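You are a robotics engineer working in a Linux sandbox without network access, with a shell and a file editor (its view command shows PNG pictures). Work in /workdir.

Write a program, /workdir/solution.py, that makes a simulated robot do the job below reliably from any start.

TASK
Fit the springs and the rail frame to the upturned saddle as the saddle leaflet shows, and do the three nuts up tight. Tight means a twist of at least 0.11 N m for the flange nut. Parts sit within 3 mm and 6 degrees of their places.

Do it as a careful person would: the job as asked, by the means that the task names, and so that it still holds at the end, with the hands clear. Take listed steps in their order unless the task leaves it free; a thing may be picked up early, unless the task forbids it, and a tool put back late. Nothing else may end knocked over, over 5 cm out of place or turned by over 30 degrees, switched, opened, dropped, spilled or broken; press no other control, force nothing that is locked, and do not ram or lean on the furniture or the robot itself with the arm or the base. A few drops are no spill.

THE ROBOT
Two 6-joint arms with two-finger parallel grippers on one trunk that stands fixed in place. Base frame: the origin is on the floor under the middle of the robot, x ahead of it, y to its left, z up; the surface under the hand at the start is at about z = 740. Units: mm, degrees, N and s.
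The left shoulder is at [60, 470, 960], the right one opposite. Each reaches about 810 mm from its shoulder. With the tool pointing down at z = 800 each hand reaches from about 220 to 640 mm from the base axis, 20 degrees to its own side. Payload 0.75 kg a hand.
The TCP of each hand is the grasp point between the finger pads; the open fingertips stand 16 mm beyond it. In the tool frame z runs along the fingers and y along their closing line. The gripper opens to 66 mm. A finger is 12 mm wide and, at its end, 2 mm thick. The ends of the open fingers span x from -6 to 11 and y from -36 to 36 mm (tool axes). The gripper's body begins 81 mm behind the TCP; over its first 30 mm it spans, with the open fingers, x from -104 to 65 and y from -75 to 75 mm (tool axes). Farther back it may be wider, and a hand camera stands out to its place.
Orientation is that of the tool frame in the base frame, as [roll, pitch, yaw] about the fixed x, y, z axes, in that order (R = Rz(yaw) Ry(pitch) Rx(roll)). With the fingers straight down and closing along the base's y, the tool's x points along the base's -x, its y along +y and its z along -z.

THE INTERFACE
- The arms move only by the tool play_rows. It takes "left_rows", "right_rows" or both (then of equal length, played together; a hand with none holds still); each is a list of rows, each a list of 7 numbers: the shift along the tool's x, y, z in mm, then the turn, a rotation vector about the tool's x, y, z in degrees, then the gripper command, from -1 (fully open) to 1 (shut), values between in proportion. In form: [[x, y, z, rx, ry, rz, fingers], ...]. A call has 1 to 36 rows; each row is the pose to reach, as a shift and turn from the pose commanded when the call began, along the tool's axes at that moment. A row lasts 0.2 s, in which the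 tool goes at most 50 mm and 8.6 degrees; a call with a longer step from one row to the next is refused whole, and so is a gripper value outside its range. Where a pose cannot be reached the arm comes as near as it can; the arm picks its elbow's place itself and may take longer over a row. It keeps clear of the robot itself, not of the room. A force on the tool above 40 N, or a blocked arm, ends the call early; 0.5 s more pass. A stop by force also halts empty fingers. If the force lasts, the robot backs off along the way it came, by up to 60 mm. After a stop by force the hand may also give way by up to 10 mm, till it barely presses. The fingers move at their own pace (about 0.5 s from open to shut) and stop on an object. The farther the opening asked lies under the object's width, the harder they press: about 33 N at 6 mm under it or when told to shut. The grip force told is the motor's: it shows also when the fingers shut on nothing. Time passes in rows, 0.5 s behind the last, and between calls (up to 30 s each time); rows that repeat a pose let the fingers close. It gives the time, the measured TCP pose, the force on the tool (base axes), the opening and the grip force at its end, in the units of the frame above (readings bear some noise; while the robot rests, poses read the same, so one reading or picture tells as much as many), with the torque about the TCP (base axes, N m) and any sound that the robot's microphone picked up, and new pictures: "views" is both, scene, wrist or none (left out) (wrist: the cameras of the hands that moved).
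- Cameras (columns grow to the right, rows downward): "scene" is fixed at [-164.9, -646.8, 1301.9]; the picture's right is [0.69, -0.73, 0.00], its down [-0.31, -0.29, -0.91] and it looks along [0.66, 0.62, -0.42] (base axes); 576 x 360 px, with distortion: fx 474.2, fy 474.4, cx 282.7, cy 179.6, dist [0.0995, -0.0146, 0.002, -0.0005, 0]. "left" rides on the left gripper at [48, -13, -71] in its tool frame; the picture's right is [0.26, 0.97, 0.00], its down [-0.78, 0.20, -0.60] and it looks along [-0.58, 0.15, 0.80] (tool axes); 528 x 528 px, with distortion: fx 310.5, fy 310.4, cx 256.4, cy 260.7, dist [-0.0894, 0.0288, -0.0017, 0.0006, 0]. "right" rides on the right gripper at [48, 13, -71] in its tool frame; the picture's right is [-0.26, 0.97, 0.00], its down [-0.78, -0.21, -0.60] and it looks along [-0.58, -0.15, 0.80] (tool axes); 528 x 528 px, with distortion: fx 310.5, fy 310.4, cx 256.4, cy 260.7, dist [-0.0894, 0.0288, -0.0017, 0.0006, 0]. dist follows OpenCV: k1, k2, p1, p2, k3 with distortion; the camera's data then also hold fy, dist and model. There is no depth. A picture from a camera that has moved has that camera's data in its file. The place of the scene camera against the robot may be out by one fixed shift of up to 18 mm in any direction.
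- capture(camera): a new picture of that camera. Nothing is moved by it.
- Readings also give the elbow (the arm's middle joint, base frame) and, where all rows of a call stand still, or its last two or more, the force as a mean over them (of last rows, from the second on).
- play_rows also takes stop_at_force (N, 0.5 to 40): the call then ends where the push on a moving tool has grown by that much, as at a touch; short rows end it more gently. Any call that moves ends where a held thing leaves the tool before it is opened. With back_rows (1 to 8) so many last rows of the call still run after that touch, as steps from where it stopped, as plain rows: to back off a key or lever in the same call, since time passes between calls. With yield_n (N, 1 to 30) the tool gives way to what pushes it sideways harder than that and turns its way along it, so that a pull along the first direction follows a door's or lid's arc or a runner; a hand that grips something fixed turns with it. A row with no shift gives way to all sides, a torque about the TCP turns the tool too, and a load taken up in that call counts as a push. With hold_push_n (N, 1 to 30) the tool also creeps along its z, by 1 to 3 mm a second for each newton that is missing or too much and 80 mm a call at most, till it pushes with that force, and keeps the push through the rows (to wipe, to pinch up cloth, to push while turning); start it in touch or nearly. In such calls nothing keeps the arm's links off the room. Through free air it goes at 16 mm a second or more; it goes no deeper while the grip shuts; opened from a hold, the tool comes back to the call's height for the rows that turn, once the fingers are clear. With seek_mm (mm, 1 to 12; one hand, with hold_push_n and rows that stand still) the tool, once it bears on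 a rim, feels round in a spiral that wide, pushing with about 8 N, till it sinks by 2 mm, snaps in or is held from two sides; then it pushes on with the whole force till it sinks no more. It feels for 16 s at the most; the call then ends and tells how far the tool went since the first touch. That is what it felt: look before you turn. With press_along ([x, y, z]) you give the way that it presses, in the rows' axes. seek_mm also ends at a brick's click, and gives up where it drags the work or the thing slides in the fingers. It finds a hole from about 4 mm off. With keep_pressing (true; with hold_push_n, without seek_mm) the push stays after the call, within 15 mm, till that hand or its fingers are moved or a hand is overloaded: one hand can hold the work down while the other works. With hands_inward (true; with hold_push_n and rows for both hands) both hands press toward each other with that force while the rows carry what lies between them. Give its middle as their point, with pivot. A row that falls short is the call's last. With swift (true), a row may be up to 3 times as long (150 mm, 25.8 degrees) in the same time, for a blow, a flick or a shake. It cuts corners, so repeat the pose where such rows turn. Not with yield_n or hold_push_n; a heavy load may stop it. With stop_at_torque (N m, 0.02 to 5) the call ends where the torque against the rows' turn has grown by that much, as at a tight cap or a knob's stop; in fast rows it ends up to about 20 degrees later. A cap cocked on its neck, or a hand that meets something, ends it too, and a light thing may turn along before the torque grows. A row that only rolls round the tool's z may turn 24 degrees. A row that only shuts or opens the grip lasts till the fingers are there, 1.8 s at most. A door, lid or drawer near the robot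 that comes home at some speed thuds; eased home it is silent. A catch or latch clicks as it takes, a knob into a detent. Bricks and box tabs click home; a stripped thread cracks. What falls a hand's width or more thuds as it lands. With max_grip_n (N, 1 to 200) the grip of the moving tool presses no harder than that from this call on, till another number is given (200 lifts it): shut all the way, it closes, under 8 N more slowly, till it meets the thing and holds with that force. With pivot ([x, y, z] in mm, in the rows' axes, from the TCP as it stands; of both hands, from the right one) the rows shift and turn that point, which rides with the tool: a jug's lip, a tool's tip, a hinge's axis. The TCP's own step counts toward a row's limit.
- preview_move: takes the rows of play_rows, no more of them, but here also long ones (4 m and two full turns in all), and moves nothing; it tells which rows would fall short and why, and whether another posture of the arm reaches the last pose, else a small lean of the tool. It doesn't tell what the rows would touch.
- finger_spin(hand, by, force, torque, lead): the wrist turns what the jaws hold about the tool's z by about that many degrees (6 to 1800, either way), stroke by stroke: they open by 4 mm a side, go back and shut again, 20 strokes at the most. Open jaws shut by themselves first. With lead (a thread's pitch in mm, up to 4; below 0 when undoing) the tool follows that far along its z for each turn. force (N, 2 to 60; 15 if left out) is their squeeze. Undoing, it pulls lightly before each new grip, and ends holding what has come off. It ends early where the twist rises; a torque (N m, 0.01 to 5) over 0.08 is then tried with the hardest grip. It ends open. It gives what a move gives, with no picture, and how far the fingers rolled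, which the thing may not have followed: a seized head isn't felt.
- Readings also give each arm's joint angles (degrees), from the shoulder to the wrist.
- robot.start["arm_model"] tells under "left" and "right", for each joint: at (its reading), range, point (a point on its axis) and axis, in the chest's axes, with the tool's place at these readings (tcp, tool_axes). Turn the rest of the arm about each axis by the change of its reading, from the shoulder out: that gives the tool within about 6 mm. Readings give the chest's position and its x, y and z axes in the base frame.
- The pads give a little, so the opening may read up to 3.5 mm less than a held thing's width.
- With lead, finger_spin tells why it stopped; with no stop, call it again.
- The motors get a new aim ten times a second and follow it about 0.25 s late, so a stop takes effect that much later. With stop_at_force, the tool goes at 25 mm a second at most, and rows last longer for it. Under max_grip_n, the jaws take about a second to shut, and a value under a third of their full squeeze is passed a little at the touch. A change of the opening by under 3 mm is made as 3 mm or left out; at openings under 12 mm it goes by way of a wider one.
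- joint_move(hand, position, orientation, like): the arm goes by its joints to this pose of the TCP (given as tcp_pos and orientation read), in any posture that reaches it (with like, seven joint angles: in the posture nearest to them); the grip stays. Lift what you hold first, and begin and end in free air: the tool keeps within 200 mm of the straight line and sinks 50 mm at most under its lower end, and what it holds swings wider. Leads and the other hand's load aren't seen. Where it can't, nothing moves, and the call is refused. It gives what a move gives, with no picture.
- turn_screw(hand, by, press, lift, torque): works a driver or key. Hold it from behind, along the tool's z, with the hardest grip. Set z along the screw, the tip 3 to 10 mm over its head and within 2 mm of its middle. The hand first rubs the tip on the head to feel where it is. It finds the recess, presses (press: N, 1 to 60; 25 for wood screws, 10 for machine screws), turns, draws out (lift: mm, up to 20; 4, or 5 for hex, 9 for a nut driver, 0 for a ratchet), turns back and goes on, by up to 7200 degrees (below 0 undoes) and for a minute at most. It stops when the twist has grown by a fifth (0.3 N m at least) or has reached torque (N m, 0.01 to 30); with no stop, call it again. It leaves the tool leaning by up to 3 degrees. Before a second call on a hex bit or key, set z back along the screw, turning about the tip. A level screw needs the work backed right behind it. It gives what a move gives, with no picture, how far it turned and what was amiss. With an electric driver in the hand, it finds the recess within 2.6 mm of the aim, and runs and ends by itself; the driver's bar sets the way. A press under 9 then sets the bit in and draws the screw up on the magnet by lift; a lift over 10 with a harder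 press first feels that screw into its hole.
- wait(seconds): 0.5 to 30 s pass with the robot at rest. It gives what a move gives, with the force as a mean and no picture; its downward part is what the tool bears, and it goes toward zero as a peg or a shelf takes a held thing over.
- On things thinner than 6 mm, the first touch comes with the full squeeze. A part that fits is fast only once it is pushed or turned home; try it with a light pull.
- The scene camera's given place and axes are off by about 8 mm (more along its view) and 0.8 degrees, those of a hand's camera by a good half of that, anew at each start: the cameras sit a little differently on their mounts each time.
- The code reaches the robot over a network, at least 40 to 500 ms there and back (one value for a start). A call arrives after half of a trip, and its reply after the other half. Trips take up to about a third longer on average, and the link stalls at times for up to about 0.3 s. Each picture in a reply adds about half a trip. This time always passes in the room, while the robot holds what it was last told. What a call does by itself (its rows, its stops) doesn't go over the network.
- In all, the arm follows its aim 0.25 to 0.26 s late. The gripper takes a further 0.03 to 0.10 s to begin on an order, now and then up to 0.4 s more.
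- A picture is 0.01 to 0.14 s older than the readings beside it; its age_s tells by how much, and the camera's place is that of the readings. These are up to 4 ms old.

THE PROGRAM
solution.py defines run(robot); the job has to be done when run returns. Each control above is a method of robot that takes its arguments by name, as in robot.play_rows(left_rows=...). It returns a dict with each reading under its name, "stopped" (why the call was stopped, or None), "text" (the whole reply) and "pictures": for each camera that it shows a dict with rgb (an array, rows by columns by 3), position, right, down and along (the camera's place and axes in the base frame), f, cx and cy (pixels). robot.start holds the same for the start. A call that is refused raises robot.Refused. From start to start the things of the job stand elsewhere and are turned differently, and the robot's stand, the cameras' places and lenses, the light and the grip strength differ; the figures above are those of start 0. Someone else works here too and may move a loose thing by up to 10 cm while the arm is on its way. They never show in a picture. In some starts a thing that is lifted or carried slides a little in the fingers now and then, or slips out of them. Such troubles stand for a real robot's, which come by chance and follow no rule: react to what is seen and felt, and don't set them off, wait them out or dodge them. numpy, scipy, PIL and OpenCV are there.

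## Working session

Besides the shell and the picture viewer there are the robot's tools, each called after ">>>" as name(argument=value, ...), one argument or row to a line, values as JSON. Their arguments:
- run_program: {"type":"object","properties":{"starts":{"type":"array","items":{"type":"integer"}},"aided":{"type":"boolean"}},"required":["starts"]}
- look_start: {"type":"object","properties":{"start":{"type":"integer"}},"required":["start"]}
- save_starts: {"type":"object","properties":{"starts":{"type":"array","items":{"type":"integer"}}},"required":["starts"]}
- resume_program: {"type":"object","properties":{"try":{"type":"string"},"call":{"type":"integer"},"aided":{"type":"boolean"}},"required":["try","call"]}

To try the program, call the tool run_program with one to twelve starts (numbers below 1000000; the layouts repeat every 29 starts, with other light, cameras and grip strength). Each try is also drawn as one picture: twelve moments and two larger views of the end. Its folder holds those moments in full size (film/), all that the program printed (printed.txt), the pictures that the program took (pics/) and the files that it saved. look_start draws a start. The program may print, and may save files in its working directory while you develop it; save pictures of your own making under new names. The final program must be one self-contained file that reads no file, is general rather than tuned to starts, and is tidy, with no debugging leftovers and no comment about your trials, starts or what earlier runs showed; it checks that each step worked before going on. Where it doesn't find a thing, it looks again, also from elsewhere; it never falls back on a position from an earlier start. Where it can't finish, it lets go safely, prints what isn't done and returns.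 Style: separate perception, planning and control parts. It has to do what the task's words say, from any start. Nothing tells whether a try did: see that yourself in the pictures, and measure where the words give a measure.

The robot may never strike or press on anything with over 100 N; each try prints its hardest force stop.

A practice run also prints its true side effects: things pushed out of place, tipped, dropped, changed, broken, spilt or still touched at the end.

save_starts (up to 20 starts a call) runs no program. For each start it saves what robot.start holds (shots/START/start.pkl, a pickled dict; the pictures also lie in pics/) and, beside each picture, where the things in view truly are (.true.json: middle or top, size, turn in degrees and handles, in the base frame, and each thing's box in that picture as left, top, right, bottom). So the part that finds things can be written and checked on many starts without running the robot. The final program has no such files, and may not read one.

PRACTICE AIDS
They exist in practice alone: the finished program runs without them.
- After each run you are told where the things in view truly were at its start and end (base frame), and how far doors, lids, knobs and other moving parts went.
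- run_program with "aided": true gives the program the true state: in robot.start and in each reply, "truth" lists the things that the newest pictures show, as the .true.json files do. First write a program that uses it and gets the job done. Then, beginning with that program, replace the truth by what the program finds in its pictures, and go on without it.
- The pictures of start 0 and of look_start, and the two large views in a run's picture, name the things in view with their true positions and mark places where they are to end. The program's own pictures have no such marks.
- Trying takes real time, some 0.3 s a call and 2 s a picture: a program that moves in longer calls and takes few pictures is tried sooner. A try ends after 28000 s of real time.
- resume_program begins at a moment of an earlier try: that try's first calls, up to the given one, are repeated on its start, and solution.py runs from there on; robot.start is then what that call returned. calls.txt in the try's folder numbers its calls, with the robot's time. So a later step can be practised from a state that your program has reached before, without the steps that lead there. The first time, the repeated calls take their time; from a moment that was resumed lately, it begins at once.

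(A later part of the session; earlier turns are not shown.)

```bash
cd /workdir; cat src/80_arm.py src/85_handling.py
```

```text
# ======================================================================================
# Control: one arm
# ======================================================================================


class Setback(Exception):
    """A step did not go as planned."""


def grip_for(opening):
    return float(np.clip(1 - 2 * opening / FULL_OPENING, -1, 1))


class Lag:
    """How far each joint stays behind its aim: by its sag, and by its friction while it moves."""

    SPREAD, SCATTER, MOST = 0.15, 0.2, 0.6

    def __init__(self):
        self.bias, self.doubt = np.zeros(6), np.full(6, self.SPREAD ** 2)
        self.borne, self.astray = np.zeros(6), False

    def sag(self, joints):
        upper, hand = np.cos(np.radians([joints[1], joints[1] + joints[2] + joints[4]]))
        return self.bias - self.borne + (0, -0.4 - 1.1 * upper, -0.37, 0, -0.33 * hand, 0)

    @staticmethod
    def friction(joints):
        return np.array([0.1, 0.4 + 0.5 * np.cos(np.radians(joints[1])), 0.33, 0.09, 0.17, 0.07])

    def moved(self, change):
        """What was learnt holds near one posture only."""
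        kept = np.exp(-length(change[:5]) / 80)
        self.bias, self.doubt = kept * self.bias, kept ** 2 * self.doubt + (1 - kept ** 2) * self.SPREAD ** 2

    def learn(self, aim, joints, heading):
        surprise, friction = aim - joints - self.sag(joints), self.friction(joints)
        surprise -= np.where(heading != 0, heading * friction, np.clip(surprise, -friction - 0.2, friction + 0.2))
        gain = self.doubt / (self.doubt + self.SCATTER ** 2)
        self.bias = np.clip(self.bias + gain * np.clip(surprise, -0.8, 0.8), -self.MOST, self.MOST)
        self.doubt = np.where(heading != 0, 1 - gain, 1) * self.doubt + 0.05 ** 2

    def taken_over(self, joints):
        """After a stop the robot takes the measured pose for its aim, and bears the sag by itself."""
        self.borne, self.astray = self.borne + self.sag(joints), True


class Arm:
    """Moves an arm to true poses on the board, in spite of its friction and its false readings."""

    def __init__(self, robot, side, scene):
        self.robot, self.side, self.scene = robot, side, scene
        self.linkage, self.hand = Linkage(robot.start, side), HANDS[side]
        self.mount, self.finger_views, self.wood = MOUNTS[side], [], 0.4
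        self.errors, self.oriented = ArmErrors(self.linkage, self.mount, np.eye(4)), False
        self.joints = self.linkage.solve(read_pose(robot.start, side))
        self.lag, self.grip, self.held, self.hold = Lag(), -1.0, None, None
        self.aim = self.joints + self.lag.sag(self.joints)
        self._read(robot.start)

    # ---- poses

    @property
    def tool(self):
        return self.tool_for(self.joints)

    @property
    def tip(self):
        return carry(self.tool, FINGERTIP)

    @property
    def shoulder(self):
        return carry(self.errors.base, self.linkage.shoulder)

    @property
    def twist(self):
        """The torque against a clockwise turn of the hand, in N m."""
        return -float(np.dot(self.reply[self.side + "_torque"], self.linkage.tool(self.joints)[:3, 2]))

    def tool_for(self, joints):
        return self.errors.camera(joints) @ inverse(self.mount)

    def joints_for(self, tool):
        return self.errors.joints_for(tool @ self.mount)

    # ---- calls

    def _call(self, control, **arguments):
        try:
            self._read(getattr(self.robot, control)(**arguments))
        except self.robot.Refused as refusal:
            raise Setback(f"the {self.side} arm refused a move: {refusal}") from None

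    def _read(self, reply):
        joints = self.linkage.solve(read_pose(reply, self.side))
        self.errors.moved(joints - self.joints)
        self.reply, self.joints = reply, joints
        self.opening = float(reply[self.side + "_opening"])

    def _play(self, aims, **options):
        """Sends joint aims as rows. Tells whether all were played."""
        origin = inverse(self.linkage.tool(self.aim))
        steps = [origin @ self.linkage.tool(aim) for aim in aims]
        rows = [[*map(float, step[:3, 3]), *map(float, rotvec_of(step)), self.grip] for step in steps]
        self._call("play_rows", **{self.side + "_rows": rows}, **options)
        whole = not self.reply["stopped"] and "out of reach" not in self.reply["text"]
        self.aim = np.array(aims[-1])
        if not whole:
            self.aim = self.joints.copy()
            self.lag.taken_over(self.joints)
        return whole

    def jump(self, tool):
        """Goes by the joints through free air; after that the motors' aim is known exactly."""
        joints = self.joints_for(tool)
        aim = joints + Lag().sag(joints)
        target = self.linkage.tool(aim)
        angles = Rotation.from_matrix(target[:3, :3]).as_euler("xyz", degrees=True)
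        self._call("joint_move", hand=self.side, position=target[:3, 3].tolist(), orientation=angles.tolist(),
                   like=[float(angle) for angle in self.reply[self.side + "_joint angles"]])
        self.lag, self.aim = Lag(), aim

    def follow(self, path, step=30.0, swing_step=6.2, opening=None, look=False, learn=True, **options):
        """Follows joint angles, leading each joint by its friction, and then lets the friction go slack.

        The fingers go to `opening` first. Tells whether the arm got to the end.
        """
        rows = paced(self.linkage, path, step, swing_step)
        self.lag.moved(rows[-1] - self.joints)
        heading, mark, aims = np.zeros(6), self.joints, []
        if opening is not None:
            self.grip, aims = grip_for(opening), [self.aim]
        for joints in rows:
            moving = np.abs(joints - mark) > 0.04
            heading, mark = np.where(moving, np.sign(joints - mark), heading), np.where(moving, joints, mark)
            aims.append(joints + self.lag.sag(joints) + heading * self.lag.friction(joints))
        arrival = aims[-1]
        aims += [arrival, arrival, rows[-1] + self.lag.sag(rows[-1])]
        pieces = np.array_split(aims, 1 + (len(aims) - 1) // 36)
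        for piece in pieces:
            views = {"views": "wrist"} if look and piece is pieces[-1] else {}
            if not self._play(piece, **views, **options):
                return False
        if learn:
            self.lag.learn(arrival, self.joints, heading)
        return True

    def _proceed(self, path, options):
        if not self.follow(path, **options):
            raise Setback(f"the {self.side} arm was stopped on its way")
        return self.see() if options.get("look") else None

    def go(self, tool, **options):
        """Goes along a straight line."""
        return self._proceed(straight_path(self, self.tool, tool), options)

    def travel(self, tool, margin=20.0, **options):
        """Goes to a pose over whatever is in the way."""
        return self._proceed(way_over(self, tool, self.scene.obstacles(), margin), options)

    def rise(self, height, look=False):
        """Goes up into free air, and there regains a known aim if that was lost."""
        astray = self.lag.astray
        picture = self.go(within_reach(self, raised(self.tool, height)), step=12, learn=False, look=look and not astray)
        if astray:
            self.jump(self.tool)
        return self.look() if look and astray else picture

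    def _joint_slopes(self, point):
        """For each joint, how far a point of the hand shifts per degree, and the joint's axis."""
        _, points, axes = self.linkage.chain(self.joints + self.errors.offset)
        points, axes = carry(self.errors.base, points), axes @ self.errors.base[:3, :3].T
        return np.radians(np.cross(axes, point - points)), axes

    def _move_joints(self, change, **options):
        return self._proceed([self.joints, self.joints + change], {"look": True, "learn": False, **options})

    def nudge(self, point, shift, twist=0.0):
        """Shifts a point of the hand a little sideways by the wrist alone, whose friction is least."""
        shifts, axes = self._joint_slopes(point)
        change = np.linalg.lstsq(np.c_[shifts[3:, :2], axes[3:, 2]].T, np.r_[shift[:2], twist], rcond=None)[0]
        return self._move_joints(np.r_[0, 0, 0, np.clip(change, -3, 3)])

    def dip_way(self, point):
        """Where a point of the hand goes for each mm of a dip."""
        shift = self._joint_slopes(point)[0][1]
        return shift / -shift[2]

    def dip(self, point, depth):
        """Lowers a point of the hand by the shoulder alone, so that it keeps to one arc however the joint sticks."""
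        return self._move_joints(np.eye(6)[1] * depth / -self._joint_slopes(point)[0][1, 2], step=3)

    def turn_on(self, change):
        """Moves the joints' aim on by a change, whatever holds them back."""
        return self._play([self.aim + change] * 2)

    def set_opening(self, opening):
        self.grip = grip_for(opening)
        self._play([self.aim])

    # ---- seeing

    def picture(self):
        """The picture of the last reply, at the pose that the readings suggest."""
        picture = Picture(self.reply["pictures"][self.side])
        if self.opening > 60 and self.held is None and len(self.finger_views) < 6:
            self.finger_views.append((copy.copy(picture), self.opening))
            self.mount = fit_mount(self.side, self.finger_views).pose
        picture.pose = self.errors.camera(self.joints)
        picture.free = free_of_fingers(picture, self.mount, self.opening)
        return picture

    def see(self):
        """The picture of the last reply, placed by what it shows of the board."""
        picture, errors = self.picture(), self.errors
        fit = self.scene.locate_camera(picture, errors.spread(self.joints), self._held_before)
        if fit.count > 150 and fit.share < 0.36:
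            errors = errors.doubting_base(10, 3)
            fit = self.scene.locate_camera(picture, errors.spread(self.joints), self._held_before)
            if fit.share < 0.45:
                self.oriented = False
                raise Setback("the board is not where it was")
        if fit.share >= 0.36 and fit.support > 25:
            self.errors, picture.pose = errors, fit.pose
            errors.learn(self.joints, fit)
            self.scene.follow_saddle(fit)
        self.scene.judge_wood(picture, self.wood)
        self.wood = picture.wood
        return picture

    def _held_before(self, camera):
        return [self.held.at(camera @ inverse(self.mount) @ self.hold)] if self.held else []

    def look(self, place=True):
        self._play([self.aim], views="wrist")
        return self.see() if place else None

    def find_board(self):
        """Looks for the saddle in the last picture, with no knowledge of where the board is."""
        picture, best = self.picture(), None
        picture.pose = self.linkage.tool(self.joints) @ self.mount
        for _, saddle in saddle_guesses(picture):
            errors = ArmErrors(self.linkage, self.mount, self.scene.saddle.pose @ inverse(saddle)).doubting_base(10, 5)
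            picture.pose = errors.camera(self.joints)
            fit = self.scene.locate_camera(picture, errors.spread(self.joints))
            if fit.share > 0.52 and fit.support > (best[0].support if best else 160):
                best = fit, errors
        if best:
            self.errors, self.oriented = best[1], True
            self.errors.learn(self.joints, best[0])


# ======================================================================================
# Control: taking a part and putting it in its place
# ======================================================================================


class Handling:
    """One arm's work on one part, along a planned move."""

    def __init__(self, move):
        self.move, self.arm, self.scene, self.part = move, move.arm, move.arm.scene, move.source.part
        self.kind, self.width = self.part.kind, GRIPS[self.part.kind].width
        self.steady_hold, self.anchor, self.place = None, None, None
        self.aimed = move.source.where @ move.grip      # the tool's pose at the berth in hand

    # ---- taking

    def take(self):
        arm, part, grip = self.arm, self.part, self.move.grip
        part.pose = self.move.source.where
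        arm.grip = -1.0
        self._resight(arm.travel(within_reach(arm, raised(part.pose @ grip, 55)), 25, look=True), 4.0)
        arm.grip = grip_for(self.width + Berth.SLACK)
        cover = part.surface()[0][:, 2].max() - carry(part.pose @ grip, FINGERTIP)[2]
        self._resight(arm.go(raised(part.pose @ grip, np.clip(cover + 5, 10, 18)), step=15, look=True), 1.5)
        target = part.pose @ grip
        for attempt in range(3):
            arm.go(target, step=8, learn=attempt == 0)
            if length((inverse(target) @ arm.tool)[:3, 3] * (0.8, 0.5, 1)) < 1.5:
                break
        arm.set_opening(0)
        self.scene.loose.remove(part)
        arm.held, arm.hold = part, inverse(arm.tool) @ part.pose
        arm.hold[1, 3] = inverse(grip)[1, 3]
        self.steady_hold = arm.hold
        self._check_grip()
        self._find_in_hand(arm.rise(30, look=True))

    def _resight(self, picture, doubt):
        fit = self.scene.pin_down(self.part, [picture], doubt)
        if fit.share < self.kind.least_share:
            raise Setback(f"the {self.kind.name} is not where it was")
        self.part.pose = fit.pose

    @property
    def gripped(self):
        return self.arm.held is self.part and -4.5 < self.arm.opening - self.width < 3.0

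    def _check_grip(self):
        if not self.gripped:
            raise Setback(f"the {self.kind.name} is not held rightly")

    def _find_in_hand(self, picture):
        """Measures how the part sits in the fingers, also if it has slid. Tells whether it was seen there."""
        arm = self.arm
        self._check_grip()
        tool = picture.pose @ inverse(arm.mount)
        where = tool @ nudged(arm.hold, 0.5 * twist_between(arm.hold, self.steady_hold))

        def fit_within(*sigmas):
            spread = np.kron(np.eye(2), tool[:3, :3]) * sigmas
            spread[:3] += np.radians(np.cross(spread[3:].T, where[:3, 3] - carry(tool, FINGERTIP))).T
            return fit_body(self.part.at(where), [picture], self.scene.bodies(), spread)

        near, wide = fit_within(1.0, 0.4, 1.0, 1.0, 2.5, 1.0), fit_within(3.0, 0.5, 3.0, 1.5, 8.0, 3.0)
        if wide.share > max(near.share + 0.12, self.kind.least_share) and wide.support > near.support:
            arm.hold = self.steady_hold = inverse(tool) @ wide.pose
        elif near.share > 0.8 * self.kind.least_share:
            arm.hold = inverse(tool) @ near.pose
        return max(near.share, wide.share) > 0.7 * self.kind.least_share

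    # ---- putting

    def put_on(self, step):
        """Puts the part on the saddle and lets go. Gives a picture of the place."""
        self._head_for(self.scene.saddle, self.move.goal, step.gates[0] - step.drop + 18)
        step.tried = True
        if len(step.gates) > 1:
            self._align(step.gates[0] + 5, 3.0)
        self._thread(step.gates[-1] - step.drop)
        self._lower(4.0)
        self._let_go()
        self.scene.saddle_touched()
        return self.arm.rise(35, look=True)

    def set_down(self, goal):
        """Stands the part on the board."""
        self._head_for(self.scene.board, goal, 40)
        self._align(9, 4.0)
        self._lower(1.0)
        self._let_go()
        self.scene.loose.append(self.part)
        self._resight(self.arm.rise(45, look=True), 2.0)

    def _head_for(self, anchor, goal, height):
        self.anchor, self.place = anchor, inverse(anchor.pose) @ goal
        self.place = pose(self.place[:3, 3], turn(swing(self.place[:3, 2], Z_AXIS) * (anchor is self.scene.saddle))
                          @ self.place[:3, :3])
        self.aimed = goal @ self.move.grip
        self.arm.travel(self._tool_for(height * Z_AXIS), 12)

    def _goal(self, shift):
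        return shifted(self.anchor.pose @ self.place, shift)

    def _tool_for(self, shift):
        return within_reach(self.arm, self._goal(shift) @ inverse(self.arm.hold))

    @property
    def _where(self):
        return self.arm.tool @ self.arm.hold

    @property
    def _offset(self):
        """Of the held part from its place."""
        return self._where[:3, 3] - self._goal(0)[:3, 3]

    def _align(self, height, tolerance, line=lambda height: height * Z_AXIS):
        """Brings the part to about a height over its place, and there onto a line that leads to it."""
        arm = self.arm
        picture = arm.go(self._tool_for(line(height)), step=10, look=True)
        for _ in range(5):
            self._find_in_hand(picture)
            miss = twist_between(self._where, self._goal(line(self._offset[2])))
            twist = miss[5] if self.kind.period > 60 else 0.0
            posed = -2.5 < self._offset[2] - height < 4 and length(miss[3:5]) < 3
            if posed and length(np.r_[miss[:2], twist]) < tolerance:
                break
            if posed and length(miss[:2]) < 4:
                picture = arm.nudge(self._where[:3, 3], miss[:3], twist)
            else:
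                picture = arm.go(self._tool_for(line(height)), step=10, look=True)

    def _thread(self, gate):
        """Gets the part over what it meets at the height `gate`, trying round about if it does not go."""
        arm = self.arm
        for aside in np.r_[[np.zeros(3)], 1.1 * circle(6)[[0, 2, 4, 1, 3, 5]]]:
            way = arm.dip_way(self._goal(gate * Z_AXIS)[:3, 3])
            self._align(gate + 4.5, 0.7, lambda height: aside + (gate - 1) * Z_AXIS + (gate - 1 - height) * way)
            seen = self._dip(self._offset[2] - gate + 9)
            if seen and -3.5 <= self._offset[2] - gate < -1.2:
                seen = self._dip(8)
            if seen and self._offset[2] < gate - 3.5 and length(self._offset[:2]) < 4.5:
                return
            arm.rise(gate + 8 - self._offset[2])
        raise Setback(f"the {self.kind.name} does not go onto its stud")

    def _dip(self, depth):
        self.scene.saddle_touched()
        return self._find_in_hand(self.arm.dip(self._where[:3, 3], depth))

    def _lower(self, slack):
        """Lowers the part to its place, pushing a little more if it stops short."""
        for push in (0, 4):
            if self._offset[2] > slack * (0.5 if push == 0 else 1):
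                self.scene.saddle_touched()
                self._find_in_hand(self.arm.go(self._tool_for(-push * Z_AXIS), step=6, learn=False, look=True))

    def _let_go(self):
        arm = self.arm
        self.part.pose = self._where
        arm.follow([arm.joints, arm.joints], learn=False)
        arm.set_opening(self.width + Berth.SLACK)
        arm.held = None
```

```bash
cd /workdir; cat src/87_nuts.py src/90_job.py; cat dev/t_plan.py dev/off.py dev/ov.py dev/t.sh dev/t_thread.py
```

```text
# ======================================================================================
# Control: running a nut down its stud and tightening it
# ======================================================================================


class Tightening:
    """Turns a nut in strokes about its stud, taking a fresh grip on its flats for each."""

    SEATED, FIRM, TIGHT = 0.13, 0.18, 0.25      # N m; a reading holds up to 0.1 of the wrist's own friction

    def __init__(self, strokes, nut):
        self.strokes, self.nut, self.arm, self.scene = strokes, nut, strokes.arm, strokes.arm.scene
        tip = min(STUD_TIPS, key=lambda tip: length((tip - nut.place[:3, 3])[:2]))
        self.seat, self.aside, self.yaw = tip[2] - NUT_SEATS, np.zeros(3), strokes.first

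    def run(self):
        self._approach()
        sweep, turned, misses = self.strokes.first - self.strokes.last, 0.0, 0
        while turned < 12 * 360 and misses < 6:
            start, careful = self.yaw, self._height < 1.3 * NUT_LEAD
            end = max(self.strokes.last, start - 120) if careful else self.strokes.last
            whole = self._stroke(end, 7.0 if careful else 9.0 + 0.035 * sweep)
            on_flats = NUT_FLATS - 1.5 < self.arm.opening < NUT_FLATS + 3.2
            turned += start - self.yaw
            if on_flats:
                self._nut_turned(start - self.yaw)
            else:
                misses += 1
                self._move_nut(1.5 if self.arm.opening > NUT_FLATS else -1.0, 0)
            if whole and on_flats:
                self._swing_back(look=careful or turned // 200 != (turned - start + self.yaw) // 200)
            else:
                self._withdraw()
                self._approach()
                if not whole and self._tighten():
                    return self._check_height(self._withdraw(look=True))
                misses += not whole
        raise Setback("a flange nut does not come tight")

    # ---- where the nut is

    @property
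    def _height(self):
        return self.nut.place[2, 3] - self.seat

    def _move_nut(self, rise, yaw):
        place = self.nut.place
        z = np.clip(place[2, 3] + rise, self.seat, self.seat + NUT_SEATS - NUT_SLIDES + 1)
        self.nut.place = flat_pose(*place[:2, 3], z, bearing(place[:3, 0]) + yaw)
        self.nut.pose = self.scene.saddle.pose @ self.nut.place

    def _nut_turned(self, angle):
        self._move_nut(-NUT_LEAD * angle / 360, self.yaw + 30 - bearing(self.nut.pose[:3, 0]))

    def _sight(self, picture, yaw_doubt):
        fit = fit_body(self.nut, [picture], self.scene.bodies(but=self.nut), np.diag([0.8, 0.8, 0.5, 0.5, 0.5, yaw_doubt]))
        if fit.share > 0.4:
            twist = twist_between(self.nut.pose, fit.pose)
            self.aside = 0.6 * twist[:3] * (1, 1, 0)
            self._move_nut(0, twist[5])

    def _check_height(self, picture):
        where = self.scene.find_on_saddle(self.nut, picture)
        self._move_nut(0 if where is None else where[2, 3] - self.nut.pose[2, 3], 0)
        if self._height > 3.5:
            raise Setback("a flange nut is stuck above its seat")

    def _first_flats(self):
        """The first yaw in the hand's swing at which the fingers lie on two flats."""
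        first = self.strokes.first + self.strokes.SPARE
        return first - (first - bearing(self.nut.pose[:3, 0]) - 30) % 60

    # ---- moves

    def _tool(self, yaw, height=0.0):
        return pinch(self.nut.pose[:3, 3] + self.aside + (self.strokes.DEPTH + height) * Z_AXIS, yaw, self.strokes.pitch)

    def _arc(self, end, rise=0.0):
        shares = np.linspace(0, 1, 2 + int(abs(end - self.yaw) / 4))[1:]
        return [self.arm.joints] + [self.arm.joints_for(self._tool(self.yaw + share * (end - self.yaw), share * rise))
                                    for share in shares]

    def _approach(self):
        arm = self.arm
        arm.grip, self.yaw = grip_for(self.strokes.OPENING), self._first_flats()
        arm.travel(self._tool(self.yaw, 24), 8)
        self._sight(arm.go(self._tool(self.yaw, 11), step=8, look=True), 15.0)
        self.yaw = self._first_flats()
        arm.go(self._tool(self.yaw), step=5)
        self._centre()

    def _centre(self):
        for _ in range(2):
            target = self._tool(self.yaw)
            if length((inverse(target) @ self.arm.tool)[:3, 3] * (1, 0.6, 1)) > 2.3:
                self.arm.go(target, step=5, learn=False)

    def _stroke(self, end, swing_step):
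        """Grips and turns. Tells whether the nut gave way all along."""
        middle = (self.yaw + end) / 2
        whole = self.arm.follow(self._arc(end, -NUT_LEAD * (self.yaw - end) / 360), swing_step=swing_step, opening=0,
                                learn=False, swift=True, stop_at_torque=self.SEATED)
        self.yaw = middle + wrapped(bearing(-self.arm.tool[:3, 0]) - middle)
        self.scene.saddle_touched()
        return whole

    def _swing_back(self, look):
        start = self._first_flats()
        if not self.arm.follow(self._arc(start), swing_step=18, opening=self.strokes.OPENING, look=look, swift=True):
            raise Setback(f"the {self.arm.side} arm was stopped at a flange nut")
        self.yaw = start
        if look:
            self._sight(self.arm.see(), 3.0)
        self._centre()

    def _withdraw(self, look=False):
        self.arm.set_opening(self.strokes.OPENING)
        return self.arm.rise(22, look)

    def _tighten(self):
        """Turns on by small steps, till the twist is high or the nut prises the fingers open. Tells whether it came to that."""
        arm, twists, openings = self.arm, [0.0], []
        arm.set_opening(0)
        self.scene.saddle_touched()
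        while len(twists) < 20 and self.yaw > self.strokes.last - 6 and arm.opening > NUT_FLATS - 1.5:
            arm.turn_on(arm.joints_for(self._tool(self.yaw - 3)) - arm.joints_for(self._tool(self.yaw)))
            self.yaw -= 3
            twists.append(arm.twist)
            openings.append(arm.opening)
            steady = np.mean(twists[-2:])
            if steady > self.TIGHT or (steady > self.FIRM and arm.opening > min(openings) + 0.45):
                self._nut_turned(0)
                return True
            if len(twists) > 7 and np.mean(twists[-4:]) < 0.06:
                break
        self._nut_turned(3 * len(openings))
        self._withdraw()
        self._approach()
        return False


# ======================================================================================
# The job
# ======================================================================================


class Job:
    PATIENCE = 8        # setbacks in one step
    OVERVIEWS = [(450, 40), (450, -80), (450, 160), (520, 0), (400, -40)]       # base frame
    SIGHTS = {"left": [(-120, 130), (70, 130), (70, 310), (-120, 330)],
              "right": [(-120, -60), (80, -40), (70, -240), (-100, -300)]}
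    CLOSE_SIGHTS = [(x, y) for x, ys in ((-165, range(-360, 361, 144)), (-25, range(360, -361, -144)),
                                         (115, range(-360, 361, 144))) for y in ys]
    LOOKS = ((FRAME,), (LARGE_SPRING,), (LOWER_CUP, UPPER_CUP), (BRACE,), (NOSE_SPRING,), (NUT,))

    def __init__(self, robot):
        self.scene = Scene()
        self.arms = [Arm(robot, side, self.scene) for side in ("left", "right")]
        self.steps, self.slack_nuts = leaflet_steps(), []
        self.handling, self.surveyed = None, False

    def undone(self):
        return ([f"the {step.name} is not fitted" for step in self.steps]
                + [f"the {step.name} is not tight" for step, _ in self.slack_nuts])

    def run(self):
        setbacks = 0
        while self.undone() and setbacks < self.PATIENCE:
            try:
                if setbacks:
                    self.recover()
                self.handling = None
                if self.steps:
                    self.fit_next(setbacks)
                else:
                    self.tighten_next(setbacks)
                setbacks = 0
            except (Setback, np.linalg.LinAlgError) as setback:
                print(f"Setback: {setback}.")
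                setbacks, self.surveyed = setbacks + 1, False
                if self.handling:
                    self.scene.shunned.append((self.handling.arm, self.handling.aimed))
        self.stand_clear()

    # ---- looking

    def orient(self, arm):
        """Finds the board from above, if the arm has lost it or not yet seen it."""
        if arm.oriented:
            return
        arm.errors = ArmErrors(arm.linkage, arm.mount, np.eye(4))
        known = [carry(inverse(other.errors.base), (-25, 20, 0))[:2] for other in self.arms if other.oriented]
        for index, (x, y) in enumerate(known + self.OVERVIEWS):
            tool = viewpoint(arm, np.array([x, y, TABLE_Z + 30]), 330, 20 * (index % 3))
            if tool is not None and not arm.oriented:
                arm.jump(tool)
                arm.look(place=False)
                arm.find_board()
        if not arm.oriented:
            raise Setback("the saddle cannot be found")

    def survey(self, effort, known=()):
        """Finds the loose parts anew; looks closer, and from other sides, while one that is needed is missing."""
        pictures = []
        for arm in self.arms:
            self.make_room(arm)
            if not arm.oriented:
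                self.orient(arm)
                pictures.append(arm.see())
            pictures += self.view(arm, [(x, y, 10) for x, y in self.SIGHTS[arm.side]], 300, 0)
        self.scene.loose = list(known)
        if not self.discover(pictures):
            for arm, sign in zip(self.arms, (1, -1)):
                self.make_room(arm)
                pictures = pictures[-14:] + self.view(arm, [(x, y, 10) for x, y in self.CLOSE_SIGHTS if sign * y > 0],
                                                      230, (30, -30, 0)[effort % 3])
                if self.discover(pictures):
                    break
        self.surveyed = True

    def view(self, arm, points, distance, turn_by):
        tools = [viewpoint(arm, np.array(point, float), distance, turn_by) for point in points]
        balls, arm.grip = self.scene.obstacles(), -1.0
        return [arm.travel(tool, 15, look=True) for tool in tools
                if tool is not None and clearance(arm.hand, tool, (FULL_OPENING,), balls) > 12]

    def inspect(self, part):
        """Looks closely, from several sides, for a part that may be on the saddle. Gives its pose, or None."""
        where, top = None, carry(part.pose, part.kind.height * Z_AXIS)
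        arms = sorted(self.arms, key=lambda arm: length(arm.tip - top))
        for arm, (distance, turn_by) in itertools.product(arms, ((165, 0), (185, 45))):
            self.make_room(arm)
            self.orient(arm)
            for picture in self.view(arm, [top], distance, turn_by):
                seen = self.scene.find_on_saddle(part, picture)
                if seen is not None and sits(seen, part.pose):
                    return seen
                if seen is not None and seen[2, 3] > part.pose[2, 3] - 2:
                    where = seen
        return where

    def missing(self, kinds):
        return sum(step.kind in kinds for step in self.steps) - sum(part.kind in kinds for part in self.scene.loose)

    def discover(self, pictures):
        for kinds in self.LOOKS:
            if self.missing(kinds) > 0:
                self.scene.discover(kinds, pictures, Scene.LOW, Scene.HIGH, self.missing(kinds))
        return all(self.missing(kinds) <= 0 for kinds in self.LOOKS)

    # ---- working

    def fit_next(self, effort):
        step, misplaced = self.steps[0], []
        if step.tried and effort:
            part = Part(step.kind, self.scene.saddle.pose @ step.place)
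            part.pose = self.inspect(part)
            if self.accept(step, part):
                return
            misplaced = [] if part.pose is None else [part]
        if not self.surveyed or not any(part.kind is step.kind for part in self.scene.loose):
            self.survey(effort, misplaced)
        part, picture = self.bring(step, misplaced or [part for part in self.scene.loose if part.kind is step.kind])
        part.pose = shifted(part.pose, (self.scene.saddle.pose @ step.place - part.pose)[:3, 3])
        part.pose = self.scene.find_on_saddle(part, picture)
        if not self.accept(step, part):
            raise Setback(f"the {step.name} is not seen in its place")

    def bring(self, step, parts):
        """Puts one of the parts on the saddle, if need be by way of rests on the board. Gives it, and a picture of it."""
        for _ in range(4):
            place = raised(self.scene.saddle.pose @ step.place, step.drop)
            plan = plan_move(self.scene, self.arms, parts, place, step.gates[0] + 12)
            if plan is None:
                raise Setback(f"the {step.kind.name} cannot be {'reached' if parts else 'found'}")
            move, direct = plan
            self.make_room(move.arm)
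            self.handling = Handling(move)
            self.handling.take()
            if direct:
                return self.handling.part, self.handling.put_on(step)
            self.handling.set_down(move.goal)
        raise Setback(f"the {step.kind.name} cannot be brought to its place")

    def accept(self, step, part):
        """Counts the step as done if the part was seen in its place, and tells whether it was."""
        if part.pose is None or not sits(part.pose, self.scene.saddle.pose @ step.place):
            return False
        self.scene.add_fitted(part, step.place)
        self.steps.remove(step)
        if part.kind is NUT:
            self.slack_nuts.append((step, part))
        return True

    def tighten_next(self, effort):
        step, nut = self.slack_nuts[0]
        for arm in self.arms:
            if not arm.oriented:
                self.make_room(arm)
                self.orient(arm)
        if effort and self.inspect(nut) is None:
            self.scene.fitted.remove(nut)
            self.steps.append(self.slack_nuts.pop(0)[0])
            raise Setback(f"the {step.name} is not there any more")
        strokes = Strokes(self.scene, self.arms, nut)
        if np.isinf(strokes.cost):
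            raise Setback(f"the {step.name} cannot be reached")
        self.make_room(strokes.arm)
        Tightening(strokes, nut).run()
        self.slack_nuts.pop(0)

    # ---- keeping out of the way

    def park(self, arm):
        home = tool_at(np.array([300.0, 380.0 if arm.side == "left" else -380.0, 990.0]), 0)
        if length((arm.linkage.tool(arm.joints) - home)[:3, 3]) < 60:
            return
        if arm.oriented:
            arm.travel(arm.errors.base @ home, 25)
        else:
            arm.jump(arm.errors.base @ home)

    def make_room(self, arm):
        for other in self.arms:
            if other is not arm:
                self.park(other)

    def recover(self):
        """Frees both hands and lifts them clear of the work."""
        for arm in self.arms:
            if arm.held and self.handling.gripped:
                arm.rise(max(125 - (arm.tool @ arm.hold)[2, 3], 5))
                self.orient(arm)
                self.set_aside(arm)
            elif arm.held or arm.grip > 0.9:
                arm.held = None
                arm.set_opening(min(arm.opening + 14, FULL_OPENING))
            if arm.lag.astray or arm.tip[2] < 135:
                arm.rise(max(135 - arm.tip[2], 10))

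    def set_aside(self, arm):
        move = self.handling.move

        def cost(berth):
            return berth.leaving[self.arms.index(arm), move.family] + length((berth.where[:3, 3] - arm.tip)[:2]) / 150

        berths = [berth.examine(self.scene) for berth in sorted(rests(self.scene, self.arms, arm.held), key=cost)[:6]]
        self.handling.set_down(move.goal_at(min(berths + [move.source], key=cost)))

    def stand_clear(self):
        for _ in range(3):
            try:
                self.recover()
                for arm in self.arms:
                    self.park(arm)
                return
            except (Setback, np.linalg.LinAlgError) as setback:
                print(f"Setback: {setback}.")


def run(robot):
    job = Job(robot)
    job.run()
    undone = job.undone()
    print("Not done: " + "; ".join(undone) + "." if undone else "The saddle is assembled and its three nuts are tight.")
from off import *
class FakeRobot: pass
def world(k):
    st=pickle.load(open(f'/workdir/shots/{k}/start.pkl','rb')); R=FakeRobot(); R.start=st
    T={}
    for fn in glob.glob(f'/workdir/shots/{k}/pics/*.true.json'):
        for t in json.load(open(fn))['things']: T[(t['name'],tuple(t['centre']))]=t
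    B=[np.array(c) for n,c in T if n=='saddle board'][0]; B[2]=749
    S=Scene(); arms=[Arm(R,s,S) for s in ('left','right')]
    for A in arms: A.errors.base=pose(-B)
    for (n,c),t in T.items():
        c=np.array(c)-B; yaw=t.get('yaw',0)+90; tilt=t.get('tilt',0)
        kind={'spring cup':LOWER_CUP if tilt<90 else UPPER_CUP,'large coil spring':LARGE_SPRING,'small nose spring':NOSE_SPRING,'rail frame':FRAME,'cross brace':BRACE,'flange nut':NUT}.get(n)
        if kind is None: continue
        if kind is FRAME:
            P=flat_pose(0,0,0,yaw)@pose((0,0,0),turn(tilt*X_AXIS)); P[:3,3]=c-carry(P,(0,-10,-1))
        elif kind is BRACE: P=flat_pose(*(c-(0,0,2)),90)
        else:
            P=pose((0,0,0),turn(tilt*Y_AXIS) if kind.evidence=='coil' else None); P[:3,3]=c-carry(P,(0,0,kind.height/2))
        S.loose.append(Part(kind,P))
    return S,arms,B
def pit(T): return angle_between(T[:3,2],-Z_AXIS)
if __name__=='__main__':
  for k in map(int,sys.argv[1:]):
    S,arms,B=world(k); t0=time.time(); out=[]; worst=0
    for step in leaflet_steps():
        txt=''
        for hop in range(4):
            parts=[p for p in S.loose if p.kind is step.kind]
            if not parts: txt='missing'; break
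            t1=time.time()
            plan=plan_move(S,arms,parts,raised(S.saddle.pose@step.place,step.drop),step.gates[0]+12); worst=max(worst,time.time()-t1)
            if plan is None: txt+='---'; p=parts[0]; S.loose.remove(p); S.add_fitted(p,step.place); break
            m,direct=plan; p=m.source.part; w=arms.index(m.arm)
            txt+=f"{m.arm.side[0]}{m.source.taking[w,m.family]+m.target.leaving[w,m.family]:.1f}p{pit(m.goal@m.grip):.0f}"
            if direct: S.loose.remove(p); S.add_fitted(p,step.place); break
            p.pose=m.goal; txt+='>'
        out.append(txt)
    for p in [p for p in S.fitted if p.kind is NUT]:
        t1=time.time(); s=Strokes(S,arms,p); worst=max(worst,time.time()-t1)
        out.append(f'{s.arm.side[0]} p{s.pitch} s{s.first-s.last:.0f}' if np.isfinite(s.cost) else '---')
    print(k,B[:2],' | '.join(out),'%.0fs worst %.1f'%(time.time()-t0,worst),flush=True)
import sys,time,pickle,json,glob; sys.path.insert(0,'/workdir/dev')
import load; load.load(globals(),'99')
from draw import overlay
from sheet import sheet
from hooks import f
np.set_printoptions(precision=2,suppress=True,linewidth=200)
KINDS={k.name:k for k in (LOWER_CUP,UPPER_CUP,LARGE_SPRING,NOSE_SPRING,FRAME,BRACE,NUT)}
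def rundir(r): return sorted(glob.glob(f'/workdir/runs/{r}*'))[-1] if '_' not in r else '/workdir/runs/%s_start%s'%tuple(r.split('_'))
def getlog(r):
    d=rundir(r); fh=open(d+'/log.pkl','rb'); out=[]
    while True:
        try: out.append(pickle.load(fh))
        except Exception: break
    calls=[e['call'] for e in out if e['kind']=='call' and e['args'].get('views')]
    files=sorted(glob.glob(d+'/pics/*t.png'),key=lambda p:int(p.split('/')[-1].split('_')[0]))[-len(calls):]
    M=dict(zip(calls,files))
    for e in out: e['stem']=M.get(e['call'],'')[:-4]
    return out
def mkpic(e):
    stem=e['stem']
    d=json.load(open(stem+'.json')); d['rgb']=np.ascontiguousarray(cv2.imread(stem+'.png')[...,::-1]); q=Picture(d); q.rgb=d['rgb']; q.pose=e['pose']; q.wood=e['wood']; q.n=e['call']; q.side=e['side']
    q.free=free_of_fingers(q,e['mount'],e['opening']); q.e=e; return q
def mkscene(e):
    S=Scene(); S.saddle.pose=e['saddle']
    for n,P,fitted in e['parts']:
        p=Part(KINDS[n],P); (S.fitted if fitted else S.loose).append(p)
        if fitted: p.place=inverse(S.saddle.pose)@P
    return S
def heldof(e): return [Part(KINDS[e['held']],e['pose']@inverse(e['mount'])@e['hold'])] if e['held'] else []
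def pics(r,ns=None): return [mkpic(e) for e in getlog(r) if e['kind']=='see' and (ns is None or e['call'] in ns)]
def truth(k):
    T={}
    for fn in glob.glob(f'/workdir/shots/{k%29}/pics/*.true.json'):
        for t in json.load(open(fn))['things']: T[(t['name'],tuple(t['centre']))]=t
    B=[np.array(c) for n,c in T if n=='saddle board'][0]; B[2]=749
    return [(n,np.array(c)-B,t.get('yaw'),t.get('tilt')) for (n,c),t in T.items()]
def zoom(q,bodies,others,c,r,size=300,text=''):
    d=length(q.eye-c); u=q.project(np.array(c,float)); s=size/(2*310*r/d)
    M=np.array([[s,0,size/2-s*u[0]],[0,s,size/2-s*u[1]]]); im=cv2.warpAffine(q.rgb,M,(size,size),flags=cv2.INTER_CUBIC)
    if bodies:
        E=clear_edges(q,bodies,others); off,tr=E.search(4)
        for k in range(len(off)):
            w=tr[k]/(1+(off[k]/1.5)**2)**2; p=M@np.r_[E.pixels[k],1]
            cv2.circle(im,tuple(np.rint(p*8).astype(int)),10,(0,255,0) if w.max()>.25 else (255,0,255),-1,cv2.LINE_AA,3)
            if tr[k,0]>0.3: cv2.line(im,tuple(np.rint(p*8).astype(int)),tuple(np.rint(M@np.r_[E.pixels[k]+off[k,0]*E.across[k],1]*8).astype(int)),(255,0,0),1,cv2.LINE_AA,3)
    cv2.putText(im,f'{q.n} d{d:.0f} {text}',(3,14),0,.45,(255,255,0),1,cv2.LINE_AA); return im
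def tile(ims,cols,path='/workdir/tmp/a.png'):
    ims=list(ims); ims+=[np.zeros_like(ims[0])]*(-len(ims)%cols)
    cv2.imwrite(path,np.vstack([np.hstack(ims[k:k+cols]) for k in range(0,len(ims),cols)])[...,::-1])
# ov.py RUN call... [raw]
from off import *
raw='raw' in sys.argv; ns=[int(a) for a in sys.argv[2:] if a.isdigit()]; s=1.0 if len(ns)>2 else 1.4
tile([overlay(globals(),q.rgb,q,[] if raw else mkscene(q.e).bodies()+heldof(q.e),s=s,text=f"#{q.n} {q.e['share']:.2f}") for q in pics(sys.argv[1],ns)],min(3,len(ns)))
t () 
{ 
    awk -v a="$2" -v b="$3" '{ if (match($0,/ c[0-9]+ /)) c=substr($0,RSTART+2,RLENGTH-3)+0; if (c>=a && c<=b) print }' runs/$1/trace.txt | cut -c1-${4:-175}
}
import sys,re,glob,numpy as np
def vec(s): return np.array([float(x) for x in s.split()])
for d in sorted(glob.glob(f'/workdir/runs/{sys.argv[1]}*')):
    L=open(d+'/trace.txt').read().split('\n'); out=[]; gate=None
    for i,l in enumerate(L):
        if l.startswith('PLAN'): m=re.match(r'PLAN (.*) (left|right) cost.*pitch \d+->(\d+) yaw .*->(\S+) from',l); kind,side,pitch,yaw=m.groups(); gate=None
        if '_thread (' in l: gate=float(re.search(r'([\d.]+)\)?,\)',l).group(1)); ms=[]
        if gate is not None and 'miss [' in l: ms.append(vec(re.search(r'miss \[(.*)\]',l).group(1)))
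        if gate is not None and ('_lower' in l or 'Setback' in l or ('_align' in l and ms)) and len(ms)>=2:
            y=np.radians(float(yaw)); R=np.array([[np.cos(y),np.sin(y)],[-np.sin(y),np.cos(y)]]); a,b=ms[-2],ms[-1]
            out.append(f"{d[-9:]} {kind[:12]:12} {side[0]} p{pitch:>2} aim(fwd,left) {-(R@a[:2])[0]:5.1f} {-(R@a[:2])[1]:5.1f} h {-a[2]-gate:4.1f} -> {-(R@b[:2])[0]:5.1f} {-(R@b[:2])[1]:5.1f} h {-b[2]-gate:5.1f} {'ok' if '_lower' in l else 'MISS'}")
            ms=[]
            if '_align' not in l: gate=None
    print('\n'.join(o for o in out if len(sys.argv)<3 or re.search(sys.argv[2],o)))
```

```bash
cd /workdir/dev; (python3 t_plan.py 0 1 2 3 4 5 6 7 8 9 10 11 12 13 14 > ../tmp/p1.txt 2>&1 &) ; timeout 560 python3 t_plan.py 15 16 17 18 19 20 21 22 23 24 25 26 27 28 > ../tmp/p2.txt 2>&1; sleep 5; cat ../tmp/p1.txt ../tmp/p2.txt
```

```text
0 [480.  10.] l2.2p15 | l1.5p0 | l1.3p15 | l0.8p20 | l1.2p10 | l0.0p0 | r3.4p35 | r2.9p20 | l0.6p0 | r0.2p10>l0.8p15 | r2.0p25 | r0.0p5 | l p15 s120 | l p0 s240 | r p0 s240 8s worst 1.6
1 [480. -90.] r2.4p25 | l2.2p10 | l2.0p30 | l0.3p10 | l2.5p30 | l0.7p10 | r3.3p35 | r0.2p0 | l2.5p25 | r1.7p25 | r0.2p5 | r0.0p0 | r p27 s60 | r p0 s240 | r p0 s240 7s worst 1.5
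2 [480. -90.] r4.4p25 | l2.1p10 | r1.5p25 | l0.4p10 | l2.5p30 | l0.7p10 | l0.1p0>r0.8p10 | r0.2p0 | l2.5p25 | r1.7p25 | r0.2p5 | r0.0p0 | r p27 s60 | r p0 s240 | r p0 s240 15s worst 6.5
3 [480.  60.] l1.5p5 | l1.4p0 | l1.2p10 | l0.0p0 | l0.6p0 | l0.0p0 | l4.4p65 | r4.1p30 | l0.6p5 | r0.4p15>l0.1p5 | r0.1p5>l0.2p10 | r0.2p10 | l p0 s240 | l p0 s240 | r p9 s120 10s worst 2.0
4 [480. -90.] r4.2p30 | l2.1p10 | r1.5p25 | l0.4p10 | l2.5p30 | l0.7p10 | r1.2p20 | r1.1p5 | l2.5p25 | r1.7p25 | r0.2p5 | r0.0p0 | r p27 s60 | r p0 s240 | r p0 s240 7s worst 1.4
5 [530.  60.] l2.3p20 | l1.4p0 | l0.9p15 | l0.0p0 | l1.2p15 | l0.0p0 | l8.1p35 | r0.6p12>r3.9p35 | l0.7p5 | r0.5p15>l0.6p15 | r0.2p10>l0.6p15 | r1.2p25 | l p15 s60 | l p0 s240 | r p18 s60 12s worst 3.5
6 [480. -90.] r2.4p25 | l2.0p10 | r1.5p30 | r0.2p10 | l2.5p30 | l0.7p10 | l0.2p0>r0.8p10 | r0.7p0 | l2.5p25 | r1.7p25 | r0.2p5 | r0.0p0 | r p27 s60 | r p0 s240 | r p0 s240 14s worst 6.2
7 [530.  10.] l3.5p25 | l1.5p0 | l1.9p20 | l0.1p0 | l1.5p20 | l0.0p0 | l4.5p40 | r3.2p25 | l1.1p10 | r0.2p10>l1.3p20 | r3.1p30 | r0.6p15 | l p24 s60 | l p0 s240 | r p9 s120 8s worst 1.9
8 [480.  10.] l2.2p15 | l1.5p0 | l0.9p10 | l0.0p5 | l1.3p10 | l0.0p0 | l5.6p50 | r3.2p15 | l0.6p0 | r0.2p10>l0.8p15 | r1.9p25 | r0.0p5 | l p15 s120 | l p0 s240 | r p0 s240 12s worst 4.8
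9 [480. -90.] r2.4p25 | l2.0p10 | l1.7p30 | l0.9p10 | l2.5p30 | l0.7p10 | r0.0p5 | r0.1p0 | l2.5p25 | r1.7p25 | r0.2p5 | r0.0p0 | r p27 s60 | r p0 s240 | r p0 s240 7s worst 2.3
10 [430. -40.] l2.7p15 | l1.9p0 | l0.8p10 | l0.1p5 | l1.3p10 | l0.0p0 | r0.6p15 | r1.0p0 | l0.6p0 | r2.1p25 | r0.2p10 | r0.0p0 | l p12 s120 | l p0 s240 | r p0 s240 8s worst 1.3
11 [480.  10.] l2.6p15 | l1.7p5 | l0.4p15 | l0.0p0 | l1.2p10 | l0.0p0 | l2.3p30 | r1.8p20 | l0.6p0 | r0.2p10>l0.8p15 | r1.9p25 | r0.0p5 | l p15 s120 | l p0 s240 | r p0 s240 9s worst 1.6
12 [430. -40.] l2.5p15 | l1.5p0 | l0.9p10 | l2.4p30 | l1.3p10 | l0.0p0 | l3.2p35 | r0.3p0 | l0.6p0 | r2.0p25 | r0.2p10 | r0.0p0 | l p12 s120 | l p0 s240 | r p0 s240 8s worst 1.5
13 [480. -90.] r2.4p25 | l2.0p10 | r1.5p30 | l1.3p10 | l2.5p30 | l0.7p10 | r2.8p30 | r1.5p0 | l2.5p25 | r1.7p25 | r0.2p5 | r0.0p0 | r p27 s60 | r p0 s240 | r p0 s240 6s worst 1.1
14 [ 430. -140.] r0.9p10 | l2.4p15 | l2.8p30 | l1.1p15 | l2.7p30 | l1.2p15 | l0.1p5>r0.0p5 | r0.6p5 | l4.0p35 | r0.2p10 | r0.0p0 | r0.1p0 | r p3 s180 | r p0 s240 | r p0 s240 19s worst 10.1
15 [480.  10.] l2.2p15 | l1.5p0 | l1.3p15 | l0.0p5 | l1.2p10 | l0.0p0 | l2.9p35 | r1.7p20 | l0.6p0 | r0.2p10>l0.8p15 | r1.9p25 | r0.0p5 | l p15 s120 | l p0 s240 | r p0 s240 8s worst 1.6
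16 [ 430. -140.] r0.9p10 | l2.4p15 | r0.4p10 | l0.8p15 | l2.7p30 | l1.2p15 | r1.6p15 | r0.6p5 | l4.1p35 | r0.2p10 | r0.0p0 | r0.1p0 | r p3 s180 | r p0 s240 | r p0 s240 8s worst 1.5
17 [480.  10.] l2.2p15 | l1.5p0 | l0.4p15 | l0.0p0 | l1.2p10 | l0.0p0 | l2.4p35 | r1.9p20 | l0.6p0 | r0.2p10>l0.8p15 | r1.9p25 | r0.0p5 | l p15 s120 | l p0 s240 | r p0 s240 8s worst 1.5
18 [ 430. -140.] r1.5p15 | l2.4p15 | r1.0p20 | r0.2p10 | l2.7p30 | l1.2p15 | l0.1p5>r0.0p5 | r0.5p5 | l4.0p35 | r0.2p10 | r0.0p0 | r0.1p0 | r p3 s180 | r p0 s240 | r p0 s240 17s worst 8.9
19 [430. -40.] l2.8p15 | l1.7p5 | l0.6p10 | l0.0p0 | l1.3p10 | l0.0p0 | l3.3p35 | r1.2p0 | l0.6p0 | r2.0p25 | r0.2p10 | r0.0p0 | l p12 s120 | l p0 s240 | r p0 s240 8s worst 1.8
20 [480. -90.] r2.5p25 | l2.0p10 | r1.6p25 | l0.8p10 | l2.5p30 | l0.7p10 | l0.0p0>r0.8p10 | r1.3p5 | l2.5p25 | r1.7p25 | r0.2p5 | r0.0p0 | r p27 s60 | r p0 s240 | r p0 s240 13s worst 5.7
21 [ 480. -140.] r1.4p15 | l3.0p20 | r1.2p15 | l2.0p20 | l4.0p40 | l1.5p20 | l0.0p0>r0.2p0 | r0.0p0 | l6.1p45 | r0.7p15 | r0.0p0 | r0.1p0 | r p18 s60 | r p0 s240 | r p0 s240 15s worst 7.6
22 [480. -90.] r2.4p25 | l2.0p10 | r1.5p25 | l1.1p10 | l2.5p30 | l0.7p10 | r0.8p15 | r0.6p0 | l2.5p25 | r1.7p25 | r0.2p5 | r0.0p0 | r p27 s60 | r p0 s240 | r p0 s240 6s worst 1.3
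23 [430. -90.] r1.6p20 | l1.7p5 | r1.7p25 | l0.1p5 | l1.6p20 | l0.3p0 | l0.2p10>r0.2p5 | r0.1p0 | l1.4p15 | r1.0p15 | r0.0p0 | r0.0p0 | r p18 s60 | r p0 s240 | r p0 s240 14s worst 5.3
24 [480.  10.] l2.2p15 | l1.5p0 | l0.5p15 | l0.0p5 | l1.2p10 | l0.0p0 | l2.4p30 | r2.0p20 | l0.6p0 | r0.2p10>l0.8p15 | r1.9p25 | r0.0p5 | l p15 s120 | l p0 s240 | r p0 s240 9s worst 1.6
25 [ 480. -140.] r1.4p15 | l3.0p20 | l3.8p40 | l5.6p45 | l4.0p40 | l1.5p20 | l3.7p55>r0.0p0 | r0.7p10 | l6.1p45 | r0.7p15 | r0.0p0 | r0.1p0 | r p18 s60 | r p0 s240 | r p0 s240 15s worst 6.0
26 [480. -90.] r2.4p25 | l2.0p10 | r2.7p35 | l1.3p10 | l2.5p30 | l0.7p10 | r0.1p5 | r0.1p0 | l2.5p25 | r1.7p25 | r0.2p5 | r0.0p0 | r p27 s60 | r p0 s240 | r p0 s240 7s worst 2.2
27 [ 430. -140.] r1.5p20 | r2.5p10 | r0.2p10 | l1.7p30 | l2.7p30 | l1.2p15 | l0.0p0>r0.0p5 | r0.2p10 | l4.0p35 | r0.2p10 | r0.0p0 | r0.1p0 | r p3 s180 | r p0 s240 | r p0 s240 19s worst 10.2
28 [480. -90.] r2.4p25 | l2.0p10 | l1.7p30 | l0.3p10 | l2.5p30 | l0.7p10 | r4.6p40 | r1.1p5 | l2.5p25 | r1.7p25 | r0.2p5 | r0.0p0 | r p27 s60 | r p0 s240 | r p0 s240 7s worst 1.6
```

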